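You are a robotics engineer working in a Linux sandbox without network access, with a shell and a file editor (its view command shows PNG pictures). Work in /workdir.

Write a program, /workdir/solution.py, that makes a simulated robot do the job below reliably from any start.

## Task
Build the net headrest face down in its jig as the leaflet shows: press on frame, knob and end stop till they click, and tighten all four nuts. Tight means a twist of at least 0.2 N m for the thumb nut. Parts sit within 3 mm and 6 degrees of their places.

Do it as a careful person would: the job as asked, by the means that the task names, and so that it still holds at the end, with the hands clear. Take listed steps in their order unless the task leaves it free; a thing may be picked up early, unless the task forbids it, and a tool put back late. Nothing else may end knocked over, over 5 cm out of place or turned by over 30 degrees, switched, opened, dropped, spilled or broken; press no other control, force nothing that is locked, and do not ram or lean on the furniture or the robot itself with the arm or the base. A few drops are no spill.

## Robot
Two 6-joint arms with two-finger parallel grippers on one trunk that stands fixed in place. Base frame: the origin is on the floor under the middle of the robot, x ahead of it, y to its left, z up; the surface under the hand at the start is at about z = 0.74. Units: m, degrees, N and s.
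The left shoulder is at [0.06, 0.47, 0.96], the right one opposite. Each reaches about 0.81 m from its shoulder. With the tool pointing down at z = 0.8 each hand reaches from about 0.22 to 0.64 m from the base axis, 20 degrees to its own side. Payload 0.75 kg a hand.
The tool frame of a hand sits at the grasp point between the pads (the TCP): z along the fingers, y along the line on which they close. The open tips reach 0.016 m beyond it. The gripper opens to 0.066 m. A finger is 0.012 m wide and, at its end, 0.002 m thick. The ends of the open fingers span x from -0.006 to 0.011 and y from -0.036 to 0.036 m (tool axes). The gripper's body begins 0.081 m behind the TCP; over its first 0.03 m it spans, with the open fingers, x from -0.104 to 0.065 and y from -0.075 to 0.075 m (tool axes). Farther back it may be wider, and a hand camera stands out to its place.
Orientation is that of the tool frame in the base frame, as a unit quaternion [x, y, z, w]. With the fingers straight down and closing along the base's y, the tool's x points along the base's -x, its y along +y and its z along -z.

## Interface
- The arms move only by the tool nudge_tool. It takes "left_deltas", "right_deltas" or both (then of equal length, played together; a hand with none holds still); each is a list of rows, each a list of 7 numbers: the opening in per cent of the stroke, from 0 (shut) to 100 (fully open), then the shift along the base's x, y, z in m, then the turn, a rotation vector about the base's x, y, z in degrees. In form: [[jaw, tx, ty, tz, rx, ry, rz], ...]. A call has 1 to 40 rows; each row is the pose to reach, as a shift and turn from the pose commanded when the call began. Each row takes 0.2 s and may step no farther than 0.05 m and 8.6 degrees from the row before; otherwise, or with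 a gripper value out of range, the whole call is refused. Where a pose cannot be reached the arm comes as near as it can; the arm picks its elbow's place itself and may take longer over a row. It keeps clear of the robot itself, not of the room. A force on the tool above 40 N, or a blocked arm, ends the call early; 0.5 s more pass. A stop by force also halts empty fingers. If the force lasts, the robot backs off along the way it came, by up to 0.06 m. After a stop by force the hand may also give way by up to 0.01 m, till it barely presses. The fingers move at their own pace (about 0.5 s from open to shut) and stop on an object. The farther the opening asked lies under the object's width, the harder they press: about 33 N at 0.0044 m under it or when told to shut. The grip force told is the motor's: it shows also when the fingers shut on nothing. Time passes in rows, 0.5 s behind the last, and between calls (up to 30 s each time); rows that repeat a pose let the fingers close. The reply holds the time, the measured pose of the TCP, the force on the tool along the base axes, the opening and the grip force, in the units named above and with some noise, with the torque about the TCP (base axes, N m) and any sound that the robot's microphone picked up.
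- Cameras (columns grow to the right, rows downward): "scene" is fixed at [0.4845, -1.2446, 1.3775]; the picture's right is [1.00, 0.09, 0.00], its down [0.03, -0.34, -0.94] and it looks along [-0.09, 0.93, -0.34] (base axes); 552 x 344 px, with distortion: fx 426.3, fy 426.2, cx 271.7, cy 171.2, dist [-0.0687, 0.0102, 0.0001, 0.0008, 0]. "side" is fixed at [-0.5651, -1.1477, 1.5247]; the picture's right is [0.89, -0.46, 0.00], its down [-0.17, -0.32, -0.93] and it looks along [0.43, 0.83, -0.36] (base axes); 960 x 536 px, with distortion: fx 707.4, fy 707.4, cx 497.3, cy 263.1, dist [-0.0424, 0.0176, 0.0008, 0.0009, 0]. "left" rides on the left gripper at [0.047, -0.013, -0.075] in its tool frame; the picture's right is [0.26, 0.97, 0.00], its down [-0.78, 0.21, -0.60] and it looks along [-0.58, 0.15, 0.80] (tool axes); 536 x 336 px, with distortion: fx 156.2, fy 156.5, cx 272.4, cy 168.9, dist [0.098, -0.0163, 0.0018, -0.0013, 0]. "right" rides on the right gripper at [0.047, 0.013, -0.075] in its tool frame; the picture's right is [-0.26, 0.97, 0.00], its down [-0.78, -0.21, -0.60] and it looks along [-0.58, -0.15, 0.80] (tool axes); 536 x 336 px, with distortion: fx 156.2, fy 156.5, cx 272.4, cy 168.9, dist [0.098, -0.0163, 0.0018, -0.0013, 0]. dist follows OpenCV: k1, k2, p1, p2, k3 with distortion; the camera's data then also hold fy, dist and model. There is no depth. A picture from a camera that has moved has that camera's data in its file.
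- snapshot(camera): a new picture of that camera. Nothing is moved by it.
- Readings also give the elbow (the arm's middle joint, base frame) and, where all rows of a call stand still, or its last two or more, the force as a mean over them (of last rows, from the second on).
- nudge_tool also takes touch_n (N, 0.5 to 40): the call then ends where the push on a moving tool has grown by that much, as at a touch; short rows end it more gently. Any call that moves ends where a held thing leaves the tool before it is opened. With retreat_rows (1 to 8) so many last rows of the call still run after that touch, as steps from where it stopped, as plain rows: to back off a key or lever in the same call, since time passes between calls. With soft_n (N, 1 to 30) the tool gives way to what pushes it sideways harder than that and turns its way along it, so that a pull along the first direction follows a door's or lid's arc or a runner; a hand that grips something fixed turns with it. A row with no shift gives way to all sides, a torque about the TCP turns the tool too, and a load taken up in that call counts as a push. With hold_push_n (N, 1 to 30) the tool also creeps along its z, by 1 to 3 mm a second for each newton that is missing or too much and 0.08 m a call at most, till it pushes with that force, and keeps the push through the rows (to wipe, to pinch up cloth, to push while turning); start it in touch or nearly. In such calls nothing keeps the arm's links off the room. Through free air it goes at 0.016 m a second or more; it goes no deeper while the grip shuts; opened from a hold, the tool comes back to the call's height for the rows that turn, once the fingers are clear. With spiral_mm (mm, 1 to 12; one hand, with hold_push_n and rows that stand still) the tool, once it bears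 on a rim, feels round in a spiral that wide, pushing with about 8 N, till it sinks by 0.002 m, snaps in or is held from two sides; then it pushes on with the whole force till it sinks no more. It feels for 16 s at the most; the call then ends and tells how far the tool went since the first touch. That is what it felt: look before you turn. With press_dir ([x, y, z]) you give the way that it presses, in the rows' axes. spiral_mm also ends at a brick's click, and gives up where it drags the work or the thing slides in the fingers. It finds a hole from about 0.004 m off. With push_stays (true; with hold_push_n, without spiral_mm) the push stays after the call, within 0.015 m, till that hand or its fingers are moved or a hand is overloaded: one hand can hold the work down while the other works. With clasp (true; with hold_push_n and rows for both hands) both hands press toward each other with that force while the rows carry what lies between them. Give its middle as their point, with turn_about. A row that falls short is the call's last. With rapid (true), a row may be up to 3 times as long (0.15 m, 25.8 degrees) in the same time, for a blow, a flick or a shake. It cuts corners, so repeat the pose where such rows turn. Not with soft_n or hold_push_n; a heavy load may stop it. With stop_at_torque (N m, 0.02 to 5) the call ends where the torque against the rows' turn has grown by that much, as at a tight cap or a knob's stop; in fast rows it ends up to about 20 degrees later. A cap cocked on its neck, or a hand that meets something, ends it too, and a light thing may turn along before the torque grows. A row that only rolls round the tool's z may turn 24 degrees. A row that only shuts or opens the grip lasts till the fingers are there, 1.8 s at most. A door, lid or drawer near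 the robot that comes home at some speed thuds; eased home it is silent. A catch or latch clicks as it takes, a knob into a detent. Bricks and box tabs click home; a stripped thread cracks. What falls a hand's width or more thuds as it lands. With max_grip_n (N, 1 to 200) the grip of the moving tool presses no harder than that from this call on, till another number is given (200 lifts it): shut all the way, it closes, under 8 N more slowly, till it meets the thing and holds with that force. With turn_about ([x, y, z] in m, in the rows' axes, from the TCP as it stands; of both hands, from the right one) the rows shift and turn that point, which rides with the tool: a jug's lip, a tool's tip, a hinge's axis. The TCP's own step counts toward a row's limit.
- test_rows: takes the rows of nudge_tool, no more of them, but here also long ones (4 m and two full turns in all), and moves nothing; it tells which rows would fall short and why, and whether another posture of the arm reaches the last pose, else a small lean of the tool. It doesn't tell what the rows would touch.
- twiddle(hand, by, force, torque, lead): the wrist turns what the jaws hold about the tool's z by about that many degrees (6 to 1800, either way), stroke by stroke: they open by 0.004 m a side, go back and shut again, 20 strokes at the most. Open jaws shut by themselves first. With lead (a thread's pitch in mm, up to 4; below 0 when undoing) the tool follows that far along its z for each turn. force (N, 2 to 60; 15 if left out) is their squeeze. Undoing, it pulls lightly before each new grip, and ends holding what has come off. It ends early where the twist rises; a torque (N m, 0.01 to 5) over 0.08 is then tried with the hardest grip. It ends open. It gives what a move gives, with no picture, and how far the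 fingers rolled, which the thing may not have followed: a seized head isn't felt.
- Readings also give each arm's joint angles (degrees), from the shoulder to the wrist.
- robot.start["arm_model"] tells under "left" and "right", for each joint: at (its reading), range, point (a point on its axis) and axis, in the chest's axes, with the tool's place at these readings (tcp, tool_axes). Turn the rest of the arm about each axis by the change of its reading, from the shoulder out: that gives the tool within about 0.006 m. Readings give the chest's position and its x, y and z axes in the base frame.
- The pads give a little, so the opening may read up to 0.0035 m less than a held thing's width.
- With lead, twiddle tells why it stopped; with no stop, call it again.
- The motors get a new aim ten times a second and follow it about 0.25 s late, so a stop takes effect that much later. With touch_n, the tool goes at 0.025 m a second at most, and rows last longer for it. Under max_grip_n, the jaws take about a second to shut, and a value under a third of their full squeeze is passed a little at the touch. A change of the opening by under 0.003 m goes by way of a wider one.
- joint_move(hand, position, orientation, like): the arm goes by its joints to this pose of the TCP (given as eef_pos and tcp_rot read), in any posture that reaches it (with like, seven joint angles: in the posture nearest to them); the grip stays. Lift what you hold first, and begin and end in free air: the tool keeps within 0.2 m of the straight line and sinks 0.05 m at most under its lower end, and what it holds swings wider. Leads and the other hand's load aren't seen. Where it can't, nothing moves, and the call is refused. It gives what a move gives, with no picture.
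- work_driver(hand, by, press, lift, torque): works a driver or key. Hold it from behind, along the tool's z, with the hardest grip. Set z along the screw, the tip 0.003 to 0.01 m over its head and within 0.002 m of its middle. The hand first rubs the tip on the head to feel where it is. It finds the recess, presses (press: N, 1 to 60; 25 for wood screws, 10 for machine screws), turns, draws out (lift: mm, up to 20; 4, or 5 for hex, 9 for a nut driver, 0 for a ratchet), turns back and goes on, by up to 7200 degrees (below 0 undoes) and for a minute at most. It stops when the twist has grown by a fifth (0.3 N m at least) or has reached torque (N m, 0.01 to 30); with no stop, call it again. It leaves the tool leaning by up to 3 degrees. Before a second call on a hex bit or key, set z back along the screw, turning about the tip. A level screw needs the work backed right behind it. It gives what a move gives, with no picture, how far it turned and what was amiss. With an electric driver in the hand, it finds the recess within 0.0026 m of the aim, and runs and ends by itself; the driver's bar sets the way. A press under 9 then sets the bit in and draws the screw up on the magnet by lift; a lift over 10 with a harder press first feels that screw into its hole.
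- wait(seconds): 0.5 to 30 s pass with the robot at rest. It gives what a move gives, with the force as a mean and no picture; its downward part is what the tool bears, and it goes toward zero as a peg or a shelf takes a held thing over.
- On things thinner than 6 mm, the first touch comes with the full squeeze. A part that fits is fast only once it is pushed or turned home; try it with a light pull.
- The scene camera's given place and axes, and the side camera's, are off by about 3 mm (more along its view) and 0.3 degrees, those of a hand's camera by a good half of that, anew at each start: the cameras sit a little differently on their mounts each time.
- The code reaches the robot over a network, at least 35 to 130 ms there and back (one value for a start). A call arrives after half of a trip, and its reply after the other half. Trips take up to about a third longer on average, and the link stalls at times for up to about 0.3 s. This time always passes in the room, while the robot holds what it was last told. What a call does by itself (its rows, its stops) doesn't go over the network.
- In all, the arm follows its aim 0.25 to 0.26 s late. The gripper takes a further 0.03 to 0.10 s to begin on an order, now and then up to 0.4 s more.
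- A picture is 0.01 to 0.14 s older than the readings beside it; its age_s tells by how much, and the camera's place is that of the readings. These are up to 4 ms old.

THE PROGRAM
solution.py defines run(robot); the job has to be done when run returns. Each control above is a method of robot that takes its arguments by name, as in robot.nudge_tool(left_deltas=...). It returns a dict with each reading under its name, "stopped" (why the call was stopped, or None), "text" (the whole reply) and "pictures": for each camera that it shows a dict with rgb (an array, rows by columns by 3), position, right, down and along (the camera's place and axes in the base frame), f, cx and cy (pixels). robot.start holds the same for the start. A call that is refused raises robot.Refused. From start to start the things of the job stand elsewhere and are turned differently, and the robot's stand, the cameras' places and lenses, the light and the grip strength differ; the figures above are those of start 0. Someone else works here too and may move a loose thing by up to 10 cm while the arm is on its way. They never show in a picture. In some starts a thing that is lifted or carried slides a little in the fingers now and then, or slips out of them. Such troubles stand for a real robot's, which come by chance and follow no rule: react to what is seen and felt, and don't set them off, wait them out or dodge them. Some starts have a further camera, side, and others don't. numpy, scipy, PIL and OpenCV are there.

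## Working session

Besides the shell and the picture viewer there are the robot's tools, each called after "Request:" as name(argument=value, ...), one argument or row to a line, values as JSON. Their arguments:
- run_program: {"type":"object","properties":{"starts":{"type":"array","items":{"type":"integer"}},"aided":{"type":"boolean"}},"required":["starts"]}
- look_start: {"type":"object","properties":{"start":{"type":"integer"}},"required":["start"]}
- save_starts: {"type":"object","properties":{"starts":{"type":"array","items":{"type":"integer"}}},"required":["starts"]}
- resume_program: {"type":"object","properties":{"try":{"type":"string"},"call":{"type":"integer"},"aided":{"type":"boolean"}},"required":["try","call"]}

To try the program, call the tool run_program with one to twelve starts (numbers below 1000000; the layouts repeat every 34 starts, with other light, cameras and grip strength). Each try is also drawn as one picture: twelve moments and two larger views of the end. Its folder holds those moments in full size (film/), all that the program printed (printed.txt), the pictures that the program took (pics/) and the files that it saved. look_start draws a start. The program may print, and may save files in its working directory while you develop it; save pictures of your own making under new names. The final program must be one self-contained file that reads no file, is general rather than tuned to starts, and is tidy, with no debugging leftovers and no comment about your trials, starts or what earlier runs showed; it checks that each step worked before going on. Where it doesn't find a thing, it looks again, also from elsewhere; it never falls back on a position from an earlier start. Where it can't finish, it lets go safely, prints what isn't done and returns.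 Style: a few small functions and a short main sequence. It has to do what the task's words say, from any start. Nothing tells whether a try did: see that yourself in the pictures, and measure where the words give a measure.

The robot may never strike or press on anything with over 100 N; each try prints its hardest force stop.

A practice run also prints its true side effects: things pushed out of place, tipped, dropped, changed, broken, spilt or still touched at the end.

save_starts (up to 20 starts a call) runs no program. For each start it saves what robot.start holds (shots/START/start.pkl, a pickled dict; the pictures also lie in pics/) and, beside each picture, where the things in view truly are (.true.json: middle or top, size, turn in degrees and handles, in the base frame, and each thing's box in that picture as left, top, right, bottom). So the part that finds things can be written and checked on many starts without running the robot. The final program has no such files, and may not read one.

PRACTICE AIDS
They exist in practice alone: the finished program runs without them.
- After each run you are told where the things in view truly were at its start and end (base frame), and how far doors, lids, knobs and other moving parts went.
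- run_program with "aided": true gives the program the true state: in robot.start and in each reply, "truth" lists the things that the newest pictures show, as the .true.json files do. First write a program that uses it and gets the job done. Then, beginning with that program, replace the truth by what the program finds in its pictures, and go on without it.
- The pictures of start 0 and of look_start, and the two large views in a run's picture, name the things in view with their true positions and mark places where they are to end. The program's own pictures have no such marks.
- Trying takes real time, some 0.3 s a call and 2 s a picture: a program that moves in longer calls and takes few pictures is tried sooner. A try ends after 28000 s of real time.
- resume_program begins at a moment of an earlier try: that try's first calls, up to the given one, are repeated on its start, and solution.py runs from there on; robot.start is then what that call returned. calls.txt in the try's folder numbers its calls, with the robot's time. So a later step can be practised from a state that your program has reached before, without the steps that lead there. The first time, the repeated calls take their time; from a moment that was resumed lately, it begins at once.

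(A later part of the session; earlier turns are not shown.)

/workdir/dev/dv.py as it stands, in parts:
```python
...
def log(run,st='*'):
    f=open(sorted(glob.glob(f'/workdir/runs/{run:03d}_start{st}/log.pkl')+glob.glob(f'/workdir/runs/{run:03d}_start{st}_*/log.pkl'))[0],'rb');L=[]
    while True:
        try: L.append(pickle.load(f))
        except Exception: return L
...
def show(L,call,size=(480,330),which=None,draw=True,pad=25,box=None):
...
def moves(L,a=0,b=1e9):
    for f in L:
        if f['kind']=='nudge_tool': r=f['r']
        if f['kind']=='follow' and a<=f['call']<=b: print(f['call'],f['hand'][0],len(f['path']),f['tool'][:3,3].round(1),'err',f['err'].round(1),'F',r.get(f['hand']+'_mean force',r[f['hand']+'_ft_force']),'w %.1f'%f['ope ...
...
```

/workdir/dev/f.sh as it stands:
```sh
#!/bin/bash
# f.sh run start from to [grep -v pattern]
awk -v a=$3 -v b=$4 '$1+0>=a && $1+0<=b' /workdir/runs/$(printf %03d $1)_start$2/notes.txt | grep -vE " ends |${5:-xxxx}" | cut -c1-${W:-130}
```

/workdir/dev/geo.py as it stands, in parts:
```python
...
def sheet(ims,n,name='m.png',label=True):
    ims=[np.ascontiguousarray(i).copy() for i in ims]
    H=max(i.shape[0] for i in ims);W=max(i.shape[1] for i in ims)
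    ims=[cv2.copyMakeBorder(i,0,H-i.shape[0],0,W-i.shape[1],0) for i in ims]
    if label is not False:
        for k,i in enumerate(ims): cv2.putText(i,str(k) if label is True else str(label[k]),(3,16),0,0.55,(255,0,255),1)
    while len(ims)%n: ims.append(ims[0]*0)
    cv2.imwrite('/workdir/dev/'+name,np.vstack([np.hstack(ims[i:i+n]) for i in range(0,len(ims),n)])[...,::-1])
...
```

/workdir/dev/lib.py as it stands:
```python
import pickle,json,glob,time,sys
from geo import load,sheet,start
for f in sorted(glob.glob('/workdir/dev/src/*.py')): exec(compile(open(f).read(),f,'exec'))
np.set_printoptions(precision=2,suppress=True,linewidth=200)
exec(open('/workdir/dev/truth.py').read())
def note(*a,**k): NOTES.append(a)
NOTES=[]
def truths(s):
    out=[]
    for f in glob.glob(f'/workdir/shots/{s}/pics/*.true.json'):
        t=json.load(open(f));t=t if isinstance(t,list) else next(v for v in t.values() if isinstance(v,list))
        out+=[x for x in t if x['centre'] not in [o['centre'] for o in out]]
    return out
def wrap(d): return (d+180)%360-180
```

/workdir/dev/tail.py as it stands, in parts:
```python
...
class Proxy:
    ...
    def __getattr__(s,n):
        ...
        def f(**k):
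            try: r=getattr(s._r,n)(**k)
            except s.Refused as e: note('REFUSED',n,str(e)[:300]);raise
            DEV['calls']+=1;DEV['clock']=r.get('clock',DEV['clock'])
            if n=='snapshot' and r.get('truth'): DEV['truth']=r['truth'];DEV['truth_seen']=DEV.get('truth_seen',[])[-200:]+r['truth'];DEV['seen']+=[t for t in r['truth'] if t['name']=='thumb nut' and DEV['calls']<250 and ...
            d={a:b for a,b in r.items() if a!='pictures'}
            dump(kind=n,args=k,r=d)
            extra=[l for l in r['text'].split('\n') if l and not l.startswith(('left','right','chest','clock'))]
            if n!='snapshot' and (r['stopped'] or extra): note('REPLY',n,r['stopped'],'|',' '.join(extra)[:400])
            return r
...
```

```bash
cd /workdir/dev; sed -i "s/'chest','clock')/'chest','clock','stops so far')/" tail.py; python - <<'E'
from dv import *
L=log(24,37);moves(L,514,535)
sheet([show(L,c,(430,270)) for c in (514,517,521,525,529,536)],3)
L=log(24,45);l=[l for l in L if l['call']==152 and l['kind']=='nudge_tool'][0];print([x for x in l['r']['text'].split('\n') if 'reach' in x]);f=[l for l in L if l['call']==153 and l['kind']=='follow'][0];print(f['path'].round()[-8:],f['q'].round(),f['trim'])
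E
```

```text
515 r 22 [-358.2 -433.4  306.2] err [ 1.9 -0.7  2.2  0.1 -0.2 -0.3] F [4.3, -0.5, 1.7] w 32.9
516 l 24 [-232.6    4.3  105.4] err [-3.3 -4.1 15.5 -1.1 -0.7  0.1] F [-7.1, 7.5, 16.8] w 46.5
520 l 5 [-227.5    9.9   86.9] err [ 1.3  1.7 -3.   0.3  0.1 -0.3] F [-1.5, 0.9, 2.4] w 46.4
522 l 3 [-227.5    8.9   50.4] err [ 1.5  0.8 -1.5  0.1  0.1 -0.1] F [1.5, -2.1, 2.5] w 46.4
524 l 2 [-228.7    9.8   36. ] err [ 0.2  1.7 -0.9  0.1 -0.1  0. ] F [-1.2, 0.2, 2.8] w 46.4
526 l 3 [-228.     7.2   22.1] err [ 1.1 -1.   0.3  0.1 -0.2 -0. ] F [-4.4, 7.3, 2.9] w 46.4
528 l 4 [-229.6   14.2   40.3] err [ -4.    4.5 -10.4   1.5   1.3   0.6] F [1.2, -1.3, -5.8] w 15.8
533 l 5 [-238.3   23.8   95.3] err [ 2.  -1.4  1.3 -0.4 -0.4  0.1] F [3.6, -4.9, -3.8] w 8.0
534 l 22 [-355.3  506.6  305.7] err [ 1.7 -0.3  1.  -0.2 -0.4  0.3] F [4.9, -0.7, 2.1] w 8.0
535 r 16 [-249.6  -53.7  203.3] err [ 2.4  0.8  0.3 -0.3 -0.   0.1] F [0.8, 0.2, 2.4] w 3.6
["left hand out of reach, approached as far as the arm can: row 24 (row 24: the arm would meet the robot's body; short by 0.009 m and 7.0 degrees)"]Traceback (most recent call last):
  File "<stdin>", line 4, in <module>
IndexError: list index out of range
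```

View /workdir/dev/m.png

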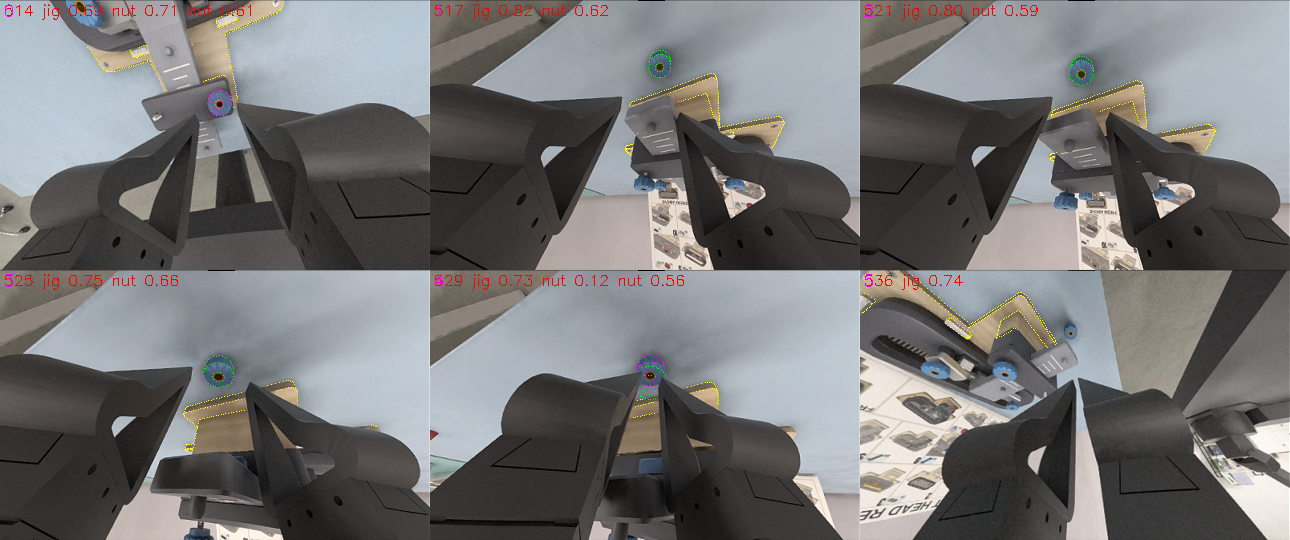

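```bash
cd /workdir/dev; ./f.sh 24 37 545 680 "REPLY|held|seen|== step|at grip" | grep -v "truth.* 0 \[" | head -30; echo; ./f.sh 24 39 0 1200 "REPLY|held|seen|== step|at grip|truth|width| in | down | found |leaflet" | awk '/true part/{if(n++%2==0)next}1' | cut -c1-95 | sed 's/ \[.*\] \[.*\] \[/ [/' | tail -n +3
```

```text
549 1141s fallen thumb nut 178:1.28 2:1.30 [-228.1 12.5 10.8]
549 1141s found fallen thumb nut 1.30 [-228.0 11.2 7.0] 0.00
549 1141s plan thumb nut left 0.67 [-1.9 0.0 21.5] [-0.0 0.0 164.0] [-149.8 40.0 105.3]
557 1161s width 24.50 26.00 [-0.3 0.6 -0.8 0.1 -0.1 0.1]
566 1173s in [0.0 0.0] [1.9 2.3 4.1 0.4 0.2 0.3] 12
568 1175s down [-3.4 6.5 1.7 0.1 0.2 -0.6] 5 0
571 1178s rest [-0.2 -0.1 -0.4 -1.3 -1.6 0.0] 0.04
579 1209s rest [-0.2 -1.7 -3.9 -2.1 0.7 0.0] 0.05
579 1209s TROUBLE the thumb nut doesn't sit right
579 1209s truth [-163.0 93.0 7.0] -28.00 180 [0.0 14.0]
587 1236s fallen thumb nut 176:1.47 3:1.36 [-164.4 97.8 6.0]
593 1262s fallen thumb nut 179:1.52 2:1.42 [-164.8 98.0 6.4]
593 1262s found fallen thumb nut 1.52 [-164.8 98.0 6.4] 178.91
593 1262s plan thumb nut left 3.68 [-11.3 0.0 -2.2] [-0.0 0.0 45.0] [-228.8 457.6 12.6]
602 1292s width 24.30 25.00 [1.2 -0.9 -0.1 0.2 0.1 -0.2]
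609 1306s plan thumb nut left 3.14 [8.9 0.0 19.3] [-0.0 0.0 -140.0] [-105.0 281.1 0.0]
618 1328s width 24.30 26.00 [0.8 0.3 0.0 0.1 -0.2 -0.3]
625 1343s plan thumb nut left 0.10 [4.7 0.0 20.4] [-0.0 0.0 -164.0] [-149.8 40.0 105.3]
633 1354s width 24.30 26.00 [-0.3 1.2 -0.9 0.2 0.2 0.5]
643 1378s in [0.0 0.0] [0.2 -0.9 8.4 -0.2 0.0 0.0] 12
645 1380s down [0.2 0.3 2.7 0.4 0.3 0.1] 5 0
648 1383s rest [0.1 -1.3 -0.5 0.5 -0.1 0.0] 0.09
657 1419s rest [-0.4 -2.2 -2.8 2.3 -1.5 -0.0] 0.05
657 1419s TROUBLE the thumb nut doesn't sit right
657 1419s truth [-492.0 282.0 -733.0] 93.00 180 [-740.0 -726.0]
665 1446s fallen thumb nut 122:0.93 48:0.79 [-115.5 -43.8 119.3]
673 1483s fallen thumb nut 130:1.20 44:1.02 [-115.3 -42.6 117.9]
673 1483s found fallen thumb nut 1.20 [-115.3 -42.6 117.9] 129.85
673 1483s plan thumb nut right 1.89 [7.9 -0.1 0.7] [-0.0 0.0 -60.0] [-169.6 -303.0 12.6]
676 1515s TROUBLE the right arm doesn't reach

89 237s TROUBLE practice drop of net panel
107 300s true part net panel [3.0 -8.0 30.0] 0 0.75 0.96
107 300s plan net panel left 4.25 [-16.4 277.4 0.5]
122 329s plan net panel left 0.40 [0.0 0.0 10.0]
148 378s true part net panel [-15.0 302.0 11.0] 0 0.66 0.21
148 378s plan net panel left 2.00 [0.0 0.0 10.0]
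170 411s rest [1.1 0.3 -0.9 0.2 -0.1 -0.0] 0.75
170 411s plan cushion right 3.01 [-28.7 0.0 12.3]
184 443s TROUBLE practice drop of cushion
200 491s true part cushion [4.0 -227.0 16.0] 4 0.78 3.22
200 491s plan cushion right 0.00 [-68.9 -293.2 0.0]
215 518s plan cushion right 3.12 [-28.7 0.0 12.3]
251 568s rest [0.5 -0.3 1.4 -0.1 -0.0 -0.1] 0.93
251 568s plan frame left 1.00 [0.0 0.0 26.0]
265 601s TROUBLE practice drop of frame
283 664s true part frame [25.0 112.0 57.0] 20 0.54 20.03
283 664s plan frame left 0.12 [49.1 305.6 0.0]
299 707s plan frame left 0.74 [0.0 0.0 26.0]
321 742s rest [0.2 -1.5 -0.4 0.0 0.4 0.1] 0.61
321 742s plan tilt pawl right 2.87 [-21.3 0.0 43.3]
344 780s rest [1.0 -0.0 -0.7 0.5 -4.1 0.1] 0.88
344 780s plan liner right 0.57 [-42.1 -40.1 43.3]
358 810s TROUBLE practice drop of liner
375 861s true part liner [-104.0 -45.0 18.0] 0 0.77 1.09
375 861s plan liner right 3.48 [-31.8 -257.6 0.0]
392 901s plan liner right 0.56 [-42.1 -40.1 43.3]
414 937s rest [0.4 -0.2 -0.4 -1.2 0.9 0.7] 0.91
414 937s plan liner right 2.60 [-42.1 40.1 43.3]
438 986s rest [0.1 -0.2 0.0 1.2 0.4 -0.2] 0.74
438 986s plan saddle right 0.59 [-149.8 0.0 56.3]
467 1063s true part saddle [63.0 -226.0 30.0] 0 0.75 0.14
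467 1063s plan saddle right 0.08 [-149.8 0.0 56.3]
490 1100s rest [0.8 0.1 0.3 0.3 0.7 -0.3] 0.83
490 1100s plan lift pawl right 1.09 [-149.8 0.0 64.3]
503 1124s TROUBLE practice drop of lift pawl
520 1171s true part lift pawl [-226.0 -127.0 6.0] 180 0.66 179.55
520 1171s plan lift pawl right 3.26 [-74.9 -473.8 37.5]
536 1210s plan lift pawl right 1.75 [-31.8 -257.6 0.0]
539 1223s TROUBLE the lift pawl isn't where it was
543 1231s plan lift pawl right 1.08 [-149.8 0.0 64.3]
595 1315s rest [-0.4 0.4 -0.2 -3.8 1.3 -0.8] 0.72
595 1315s plan post right 0.93 [-42.1 0.0 46.2]
617 1351s rest [0.9 1.1 0.3 -0.0 0.4 -0.0] 0.66
617 1351s plan clamp left 1.12 [-236.8 -70.1 0.0]
633 1392s plan clamp right 0.27 [-42.1 -52.3 59.0]
647 1423s TROUBLE practice drop of clamp
664 1478s true part clamp [-155.0 -86.0 6.0] 0 0.63 4.75
664 1478s plan clamp right 1.67 [-167.0 -293.3 0.0]
680 1515s plan clamp right 0.27 [-42.1 -52.3 59.0]
702 1548s rest [0.8 0.5 -2.1 -1.9 -1.4 0.5] 0.67
702 1548s plan clamp left 1.69 [-27.1 358.0 0.0]
718 1588s plan clamp left 0.22 [-42.1 52.3 59.0]
740 1624s rest [1.3 -0.2 1.8 -1.6 4.7 0.3] 0.60
740 1624s plan cover right 0.27 [-149.8 0.0 93.0]
754 1660s TROUBLE practice drop of cover
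771 1712s true part cover [-126.0 -15.0 110.0] 37 0.63 37.91
771 1712s plan cover right 2.33 [-115.2 -333.8 0.0]
788 1756s plan cover right 0.27 [-149.8 0.0 93.0]
810 1790s rest [-0.0 1.1 0.3 0.1 0.6 0.1] 0.90
810 1790s plan thumb nut right 0.06 [-42.1 -64.3 72.0]
823 1817s TROUBLE practice drop of thumb nut
839 1864s true part thumb nut [-111.0 -158.0 7.0] 180 0.75 179.60
839 1864s plan thumb nut right 3.36 [-207.4 -262.4 12.6]
855 1905s plan thumb nut right 3.14 [12.6 -473.1 0.0]
858 1922s TROUBLE the thumb nut isn't where it was
862 1929s plan thumb nut right 0.06 [-42.1 -64.3 72.0]
911 2005s rest [0.7 1.4 0.3 -0.5 1.5 -0.1] 0.68
911 2005s plan thumb nut left 0.03 [-42.1 64.3 72.0]
926 2037s TROUBLE practice drop of thumb nut
942 2082s true part thumb nut [-156.0 140.0 13.0] 90 0.58 88.82
942 2082s plan thumb nut left 1.12 [-127.7 386.8 12.6]
957 2117s plan thumb nut left 3.14 [-73.9 216.9 0.0]
972 2149s plan thumb nut left 0.03 [-42.1 64.3 72.0]
994 2182s rest [0.3 0.5 1.0 0.8 0.8 -0.0] 0.77
994 2182s plan thumb nut right 0.03 [-149.8 -40.0 105.3]
1017 2220s rest [-0.8 -0.4 1.0 -2.1 -4.1 -0.1] 0.60
1017 2220s plan thumb nut left 0.31 [-149.8 40.0 105.3]
1031 2248s TROUBLE practice drop of thumb nut
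1143 2554s end cpu 309
```

```bash
cd /workdir/dev; ./f.sh 24 44 270 290 "REPLY|seen|== step|at grip|truth"; ./f.sh 24 44 870 960 "REPLY|seen|== step|at grip|truth|held" | head -14;  ./f.sh 24 44 880 900 "REPLY|seen|== step|at grip|truth" | grep held; ./f.sh 24 44 958 958 | head -6; ./f.sh 24 44 1150 1215 "REPLY|== step|at grip|truth"; python - <<'E'
from dv import *
L=log(24,45);l=[l for l in L if l['call']==152 and l['kind']=='nudge_tool'][0];print(l['r']['left_joint angles'],l['r']['left_eef_pos'],l['r']['right_joint angles'],l['r']['right_eef_pos'],len(l['args']['left_deltas']))
print([(f['call'],f['q'].round()) for f in L if f['kind']=='follow' and 148<f['call']<156])
E
```

```text
270 649s held [-0.6 -0.3 0.1 -0.2 -1.9 -0.0] 0.79 [-1.5 0.0 2.0 -0.2 -2.1 -0.0] 0.96
273 655s plan tilt pawl left 2.47 [8.9 0.0 20.8] [-0.0 0.0 -140.0] [-21.3 0.0 43.3]
281 667s width 23.00 24.00 [2.0 -1.3 0.2 -0.3 -0.5 0.4]
283 669s held [0.1 0.0 0.0 -0.0 0.6 0.1] 0.96 [0.1 0.0 -0.1 -0.1 1.2 0.1] 0.97
285 676s held [0.3 -0.2 0.0 0.2 0.6 -0.1] 0.63 [-0.8 -0.2 2.4 0.7 0.2 -0.4] 0.67
287 678s held [0.3 -0.2 0.1 0.2 1.0 -0.1] 0.46 [2.3 -0.1 -4.1 0.0 -8.0 0.2] 0.72
287 678s TROUBLE the tilt pawl has slid too far in the fingers
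877 1997s in [0.0 0.0] [-0.1 0.4 7.5 0.2 0.1 -0.1] 12
879 1998s down [-0.0 -0.0 7.5 -0.6 0.2 -0.1] 5 0
881 2000s down [0.1 0.0 7.5 -0.7 0.3 -0.2] 5 0
884 2005s in [-0.3 0.3] [-0.1 0.8 7.7 0.1 0.0 -0.0] 12
886 2006s down [-0.0 -0.1 7.7 -0.0 -0.3 -0.0] 5 0
888 2008s down [-0.0 -0.0 7.7 0.0 -0.3 0.1] 5 0
891 2012s in [0.1 -0.6] [-0.5 0.0 9.1 0.0 -0.0 0.1] 12
893 2014s down [-0.4 -0.2 7.8 -0.1 -0.2 0.1] 5 0
895 2016s down [0.2 0.3 7.6 0.2 -0.6 0.1] 5 0
898 2020s in [0.5 0.6] [0.9 0.8 9.2 0.1 -0.1 0.1] 12
900 2022s down [-0.1 -0.0 7.5 -0.0 -0.3 -0.4] 5 0
902 2024s down [0.1 -0.0 7.7 0.1 -0.6 -0.4] 5 0
905 2029s in [0.0 0.0] [3.2 0.8 13.2 0.5 -0.8 -0.2] 12
908 2033s in [0.8 -0.5] [0.3 0.5 7.5 0.0 -0.1 0.1] 12
881 2000s held [0.9 -0.1 0.2 0.3 -1.9 0.1] 0.77 [0.4 -0.3 1.1 0.5 -3.1 0.1] 0.81
883 2002s held [0.9 -0.2 0.2 0.4 -2.1 0.1] 0.77 [0.5 -0.2 0.9 0.4 -3.2 0.1] 0.79
886 2006s held [0.9 -0.1 0.2 0.5 -2.2 0.1] 0.75 [0.5 -0.2 0.9 0.5 -4.1 0.0] 0.79
888 2008s held [0.9 -0.1 0.1 0.5 -2.2 0.1] 0.75 [0.5 -0.3 0.9 0.6 -3.8 0.1] 0.79
890 2010s held [1.0 -0.2 0.2 0.5 -2.1 0.1] 0.77 [0.5 -0.3 1.1 0.7 -3.3 0.2] 0.81
893 2014s held [0.9 -0.2 0.2 0.5 -2.2 0.1] 0.76 [0.5 -0.3 1.0 0.6 -3.4 0.2] 0.79
895 2016s held [0.9 -0.2 0.1 0.5 -2.2 0.1] 0.78 [0.6 -0.2 0.8 0.5 -3.5 0.0] 0.79
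897 2018s held [0.9 -0.2 0.2 0.6 -2.3 0.2] 0.78 [0.4 -0.3 1.1 0.8 -3.6 0.2] 0.80
900 2022s held [1.0 -0.2 0.2 0.5 -2.1 0.1] 0.76 [0.5 -0.3 0.9 0.6 -3.6 0.1] 0.78
958 2095s in [-0.2 -1.7] [4.1 1.7 13.9 0.8 -0.8 0.1] 12
958 2095s TROUBLE the thumb nut doesn't go into its place
958 2095s truth [-162.0 -409.0 7.0] -33.00 0 [0.0 14.0]
958 2095s truth [-41.0 -72.0 91.0] 254.00 0 [84.0 98.0]
958 2095s == step 12 thumb nut cpu 226
1151 2470s true part end stop [-83.0 -225.0 7.0] 0 0.78 1.61
1151 2470s plan end stop right 0.05 [3.2 0.0 20.1] [-0.0 0.0 -172.0] [-220.1 0.0 92.2]
1153 2476s seen [0.1 -0.1 -0.1 -0.0 0.0 -0.0] 0.94
1155 2478s seen [0.1 0.2 -0.2 -0.0 0.0 -0.1] 0.94
1157 2480s seen [0.0 -0.1 -0.3 0.0 -0.0 -0.0] 0.87
1159 2483s width 21.10 22.00 [-2.2 -0.5 -2.3 -0.1 0.3 0.1]
1161 2486s held [0.5 -0.5 0.1 -0.6 1.1 -0.0] 0.69 [-0.6 -0.6 1.7 -0.5 7.1 0.1] 0.79
1163 2491s held [0.4 -0.3 0.1 -0.1 1.6 0.0] 0.80 [-0.2 -0.4 1.2 0.1 2.7 0.1] 0.87
1165 2493s held [0.4 -0.4 0.1 -0.3 1.6 -0.0] 0.85 [0.0 -0.4 1.0 -0.4 2.6 0.0] 0.88
1167 2495s held [0.4 -0.3 0.1 -0.3 1.6 -0.0] 0.80 [0.1 -0.4 0.7 -0.3 2.6 0.0] 0.85
1168 2497s in [0.0 0.0] [0.1 1.0 2.7 0.2 0.1 0.2] 8
1170 2499s held [0.5 -0.3 0.1 -0.1 1.0 0.0] 0.82 [0.6 -0.3 0.1 -0.1 2.5 0.1] 0.81
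1170 2499s down [-0.0 0.1 -0.6 -0.3 -0.6 0.8] 0.00 1
1173 2503s rest [-0.0 0.2 -0.7 -0.0 -0.0 0.0] 0.82
1173 2503s plan knob left 0.41 [6.3 0.0 33.9] [-0.0 0.0 -156.0] [-92.1 0.0 92.2]
1177 2520s seen [0.3 -0.3 0.0 0.0 -0.0 0.0] 0.78
1179 2523s TROUBLE the left arm was held up (stopped in row 6 (left hand): the force on the tool passed its limit at 44
1179 2523s plan knob left 0.46 [6.3 0.0 33.9] [-0.0 0.0 -156.0] [-92.1 0.0 92.2]
1181 2526s seen [2.1 -0.7 0.0 0.0 0.0 0.2] 0.81
1183 2529s seen [-4.6 1.4 0.0 -0.0 -0.0 -0.0] 0.27
1183 2529s TROUBLE the knob isn't where it was
1187 2536s found knob 1.56 [-274.4 348.6] -0.24
1187 2536s plan knob left 0.08 [4.7 0.0 33.9] [-0.0 0.0 -164.0] [-92.1 0.0 92.2]
1190 2551s seen [-0.2 0.1 0.1 -0.0 0.0 -0.3] 0.68
1192 2553s seen [0.3 0.2 0.1 -0.0 -0.0 -0.0] 0.78
1194 2555s seen [-0.3 -0.1 0.2 -0.0 -0.0 -0.0] 0.70
1196 2558s width 26.60 28.00 [-0.2 1.0 0.4 0.0 -0.0 0.1]
1198 2560s held [0.1 -0.1 -0.1 0.0 -0.3 0.0] 0.85 [0.5 -0.2 -0.6 -0.0 -2.5 0.0] 0.88
1201 2571s held [-0.2 0.1 -0.2 0.0 -0.4 0.0] 0.72 [0.6 0.0 -1.6 0.1 0.7 0.1] 0.79
1203 2573s held [-0.2 -0.0 -0.1 0.1 -0.6 0.0] 0.68 [0.3 -0.1 -1.2 0.1 -4.6 0.1] 0.71
1205 2575s held [-0.2 -0.0 -0.2 0.0 -0.7 0.0] 0.70 [0.6 -0.2 -1.6 0.0 -2.3 0.0] 0.84
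1206 2578s in [0.0 0.0] [5.9 -2.0 14.1 -1.2 -1.2 0.4] 8
1208 2579s held [-0.1 -0.1 -0.3 0.0 -0.6 0.0] 0.49 [1.2 -0.2 -3.0 0.2 -1.2 0.0] 0.79
1209 2582s in [-0.3 0.3] [6.1 -0.3 12.9 -1.1 -1.2 0.3] 8
1211 2584s held [-0.1 -0.1 -0.3 -0.1 -0.4 -0.0] 0.57 [0.9 -0.3 -2.4 0.0 0.7 -0.0] 0.79
1212 2586s in [0.1 -0.6] [4.7 1.5 8.0 0.2 -0.6 0.1] 8
1214 2588s held [-0.3 0.4 0.0 -0.1 -0.1 -0.1] 0.48 [-2.0 -0.2 5.0 0.1 -4.9 0.1] 0.70
1215 2590s in [0.5 0.6] [0.2 0.2 3.3 0.2 0.1 0.1] 8
[31.7, -15.5, 0.0, 142.8, -7.3, 81.8, -20.8] [0.1748, 0.4285, 0.91] [-0.1, -35.3, 0.0, 124.9, -0.1, 80.5, -0.2] [0.2694, -0.4703, 1.0446] 40
[(149, array([-11.,  52.,  73., -38., 104., 148.])), (151, array([-11.,  47.,  73., -39., 107., 145.])), (154, array([ -56.,    4.,  122.,   62.,   64., -120.]))]
```

```bash
cd /workdir/dev; python - <<'E'
from dv import *
L=log(24,44);moves(L,1174,1183);moves(L,284,288);moves(L,876,882)
sheet([show(L,c,(330,250),w,pad=p) for c,w,p in ((283,1,25),(285,1,25),(287,1,25),(287,2,25),(876,1,30),(881,1,30),(1173,None,0),(1177,None,0),(1181,None,0),(1183,None,0),(1201,None,0),(1205,1,50))],4)
for c in(868,881,1173,1177,1181,1190,1201):
    l=[l for l in L if l['kind']=='snapshot' and l['call']<=c][-1];print(c,[(t['name'][-5:],(np.array(t['centre'])*1e3-[580,20,740]).round().tolist(),t['yaw'],t['tilt']) for t in l['r']['truth'] if t['name'] in('headrest frame','headrest post')])
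E
./f.sh 24 44 0 1200 "REPLY|== step|at grip|truth" | grep -E "rest|true part" | awk '/true part/{if(n++%2==0)next}1' | cut -c1-70
```

```text
1174 r 23 [-307.6 -492.5  304.3] err [ 0.1  0.6  1.7 -0.  -0.2 -0.1] F [4.6, 1.6, 2.6] w 29.1
1176 l 23 [-235.2   11.5  102.3] err [ 2.3 -0.8  2.1 -0.3 -0.1  0.4] F [-0.1, 0.0, 4.0] w 47.5
1180 l 8 [-237.2   10.7  101.9] err [ 1.   0.6  1.8  0.  -0.1  0.4] F [-0.3, -1.3, 4.9] w 48.0
1182 l 4 [-245.1    2.5   64.3] err [-9.  -6.9  2.2 -0.2 -0.1 -1.6] F [-5.5, 1.4, 8.1] w 48.4
284 l 30 [-32.5  -1.8  94.7] err [-2.5 -0.3 -3.   0.1  0.4 -0.1] F [-4.0, 5.2, 2.8] w 23.0
286 l 2 [-28.9  -1.3  79.7] err [ 1.  -0.1 -0.6 -0.  -0.  -0. ] F [0.8, -1.8, 2.5] w 23.0
288 l 4 [-28.6  -2.4 115.3] err [ 0.3 -0.9  0.7  0.1  0.2  0.1] F [2.8, -4.8, -5.2] w 23.0
877 r 4 [-44.1 -70.1  97.6] err [-0.1  0.3  2.5  0.2  0.1 -0.1] F [-2.3, -2.6, 6.2] w 24.4
878 r 1 [-43.9 -69.5  97.5] err [ 0.2  0.6  2.4  0.2 -0.1 -0.1] F [-3.0, -2.9, 8.3] w 24.4
880 r 2 [-43.9 -69.4  97.5] err [-0.3  0.4  6.4  0.2 -0.1 -0.1] F [-9.7, -7.2, 7.8] w 24.4
882 r 4 [-44.4 -69.2 104.1] err [ 0.   1.  -1.3  0.1 -0.  -0.1] F [2.8, 2.4, 1.1] w 24.4
868 [(' post', [-131.0, 1.0, 73.0], -90.0, 0), ('frame', [1.0, -1.0, 55.0], -90.0, 0)]
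881 [(' post', [-131.0, 0.0, 73.0], -90.0, 0), ('frame', [1.0, 0.0, 55.0], -90.0, 0)]
1173 [(' post', [-132.0, 0.0, 73.0], -90.0, 0), ('frame', [1.0, 0.0, 55.0], -90.0, 0)]
1177 [(' post', [-132.0, 0.0, 73.0], -90.0, 0), ('frame', [1.0, 0.0, 55.0], -90.0, 0)]
1181 [(' post', [-132.0, 0.0, 73.0], -89.0, 0), ('frame', [1.0, 1.0, 55.0], -90.0, 0)]
1190 [(' post', [-134.0, -12.0, 81.0], -85.0, 0), ('frame', [-3.0, 0.0, 60.0], -85.0, 5)]
1201 [(' post', [-134.0, -12.0, 81.0], -85.0, 0), ('frame', [-3.0, 0.0, 60.0], -85.0, 5)]
92 232s rest [0.8 -0.5 -1.1 0.1 0.1 -0.0] 0.77
124 321s true part cushion [5.0 -60.0 32.0] 6 0.88 6.17
163 403s rest [1.7 -1.2 2.1 -0.4 0.0 0.4] 0.88
196 502s true part frame [43.0 166.0 45.0] 16 0.51 16.30
256 609s rest [0.1 -1.5 -0.2 0.3 0.2 0.1] 0.57
317 739s rest [0.5 0.5 -1.5 -0.5 -4.5 -0.5] 0.88
344 786s rest [1.0 1.9 -0.7 -2.0 1.8 0.0] 0.95
376 874s true part liner [-86.0 14.0 18.0] 0 0.82 0.49
421 961s rest [0.1 -0.3 0.1 0.1 0.9 0.2] 0.95
452 1058s true part saddle [-103.0 -146.0 28.0] 94 0.62 93.76
491 1144s rest [0.4 -0.1 0.4 0.7 0.4 -0.1] 0.81
521 1216s true part lift pawl [-157.0 -125.0 6.0] 0 0.79 1.42
549 1257s rest [0.8 0.7 -0.7 0.6 -1.1 0.1] 0.62
595 1371s true part post [-13.0 -280.0 12.0] 9 0.69 8.71
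633 1448s rest [1.0 1.3 0.5 -0.2 0.3 0.3] 0.70
680 1569s true part clamp [-115.0 -75.0 14.0] 21 0.73 23.75
717 1642s rest [0.3 1.3 -4.2 -1.5 6.7 0.2] 0.73
724 1664s rest [1.7 1.3 -0.6 -1.5 1.2 -0.6] 0.71
746 1697s rest [1.4 0.3 -0.6 2.2 -3.9 -0.7] 0.64
776 1779s true part cover [-189.0 -289.0 6.0] 0 0.75 0.68
798 1811s rest [0.8 1.0 -0.0 -0.1 0.9 -0.0] 0.89
828 1890s true part thumb nut [-246.0 -128.0 7.0] 180 0.72 179.66
988 2151s rest [0.2 1.7 -0.2 -0.4 3.0 0.0] 0.80
1014 2192s rest [0.0 0.3 0.4 -0.1 2.3 0.0] 0.75
1037 2230s rest [-0.5 0.4 0.6 0.3 1.3 0.0] 0.71
1067 2303s true part thumb nut [-91.0 -243.0 7.0] 180 0.78 179.10
1122 2404s rest [-0.4 -0.3 -0.7 -0.2 2.0 -0.0] 0.79
1151 2470s true part end stop [-83.0 -225.0 7.0] 0 0.78 1.61
1173 2503s rest [-0.0 0.2 -0.7 -0.0 -0.0 0.0] 0.82
```

View /workdir/dev/m.png

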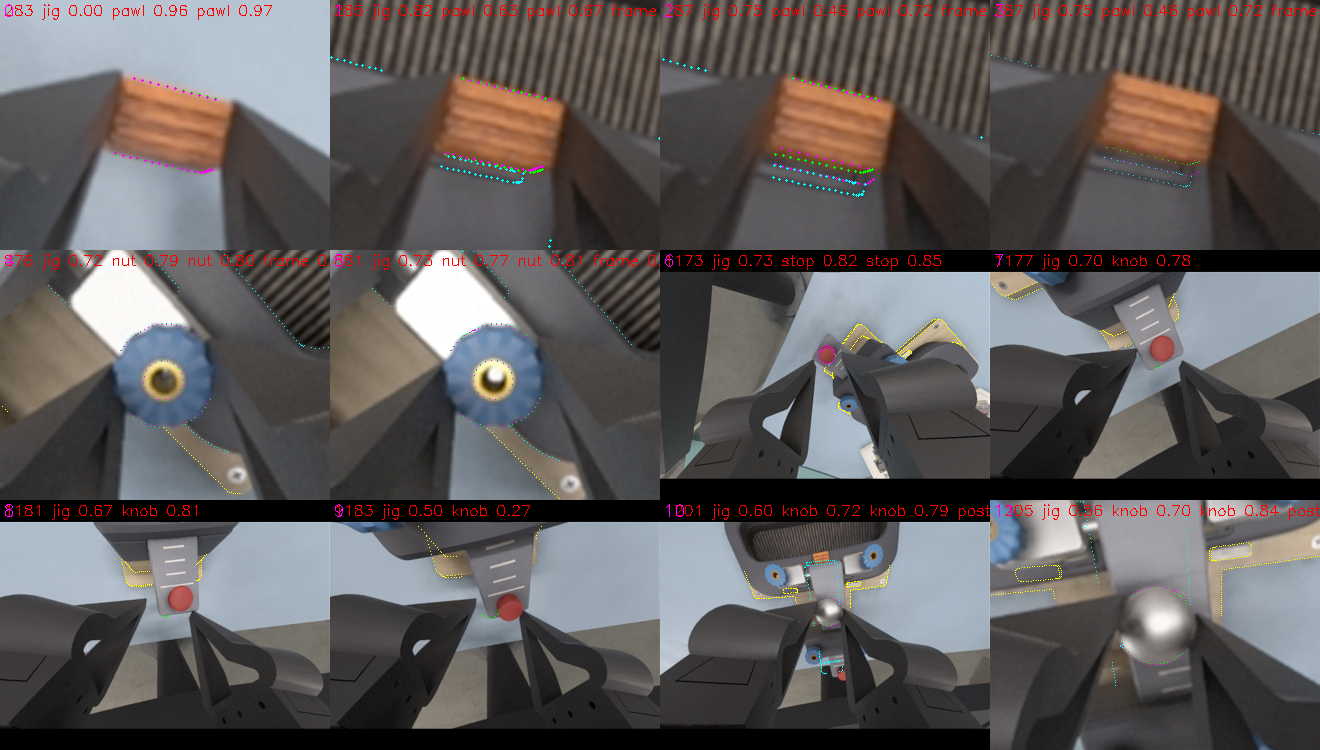

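```bash
cd /workdir; wc dev/src/*.py; ls dev
```

```text
  225  1099  9103 dev/src/a_geometry.py
  204  1893 12377 dev/src/b_parts.py
  152  1035  8361 dev/src/c_vision.py
  123   744  5958 dev/src/d_kinematics.py
  137   653  6359 dev/src/e_arm.py
  318  2163 17049 dev/src/f_plan.py
   84   401  3595 dev/src/g_cell.py
  344  2160 17657 dev/src/h_survey.py
  193  1053  8951 dev/src/i_build.py
 1780 11201 89410 total
a.txt
armfit.py
b.txt
ba.py
boot.pkl
boot.py
cal.pkl
cal.py
d16.py
dv.py
ed.py
f.sh
fr.py
fr2.py
fr3.py
geo.py
hs.py
ins.py
jig.pkl
jigba.py
lag.py
leaflet.png
leaflet_flat.png
lib.py
m.png
main1.py
main2.py
main3.py
main4.py
main5.py
mk.sh
mo.py
mock.py
mockx.py
models.py
mosaic.py
old_kin.py
pba.py
q.py
rec.py
rec.sh
rs.py
src
src_023
sv.py
t.py
t2.py
t3.py
tail.py
top.py
truth.py
vz.py
x1.py
x2.py
x3.py
x4.py
x5.py
x6.py
x7.py
xlib.py
```

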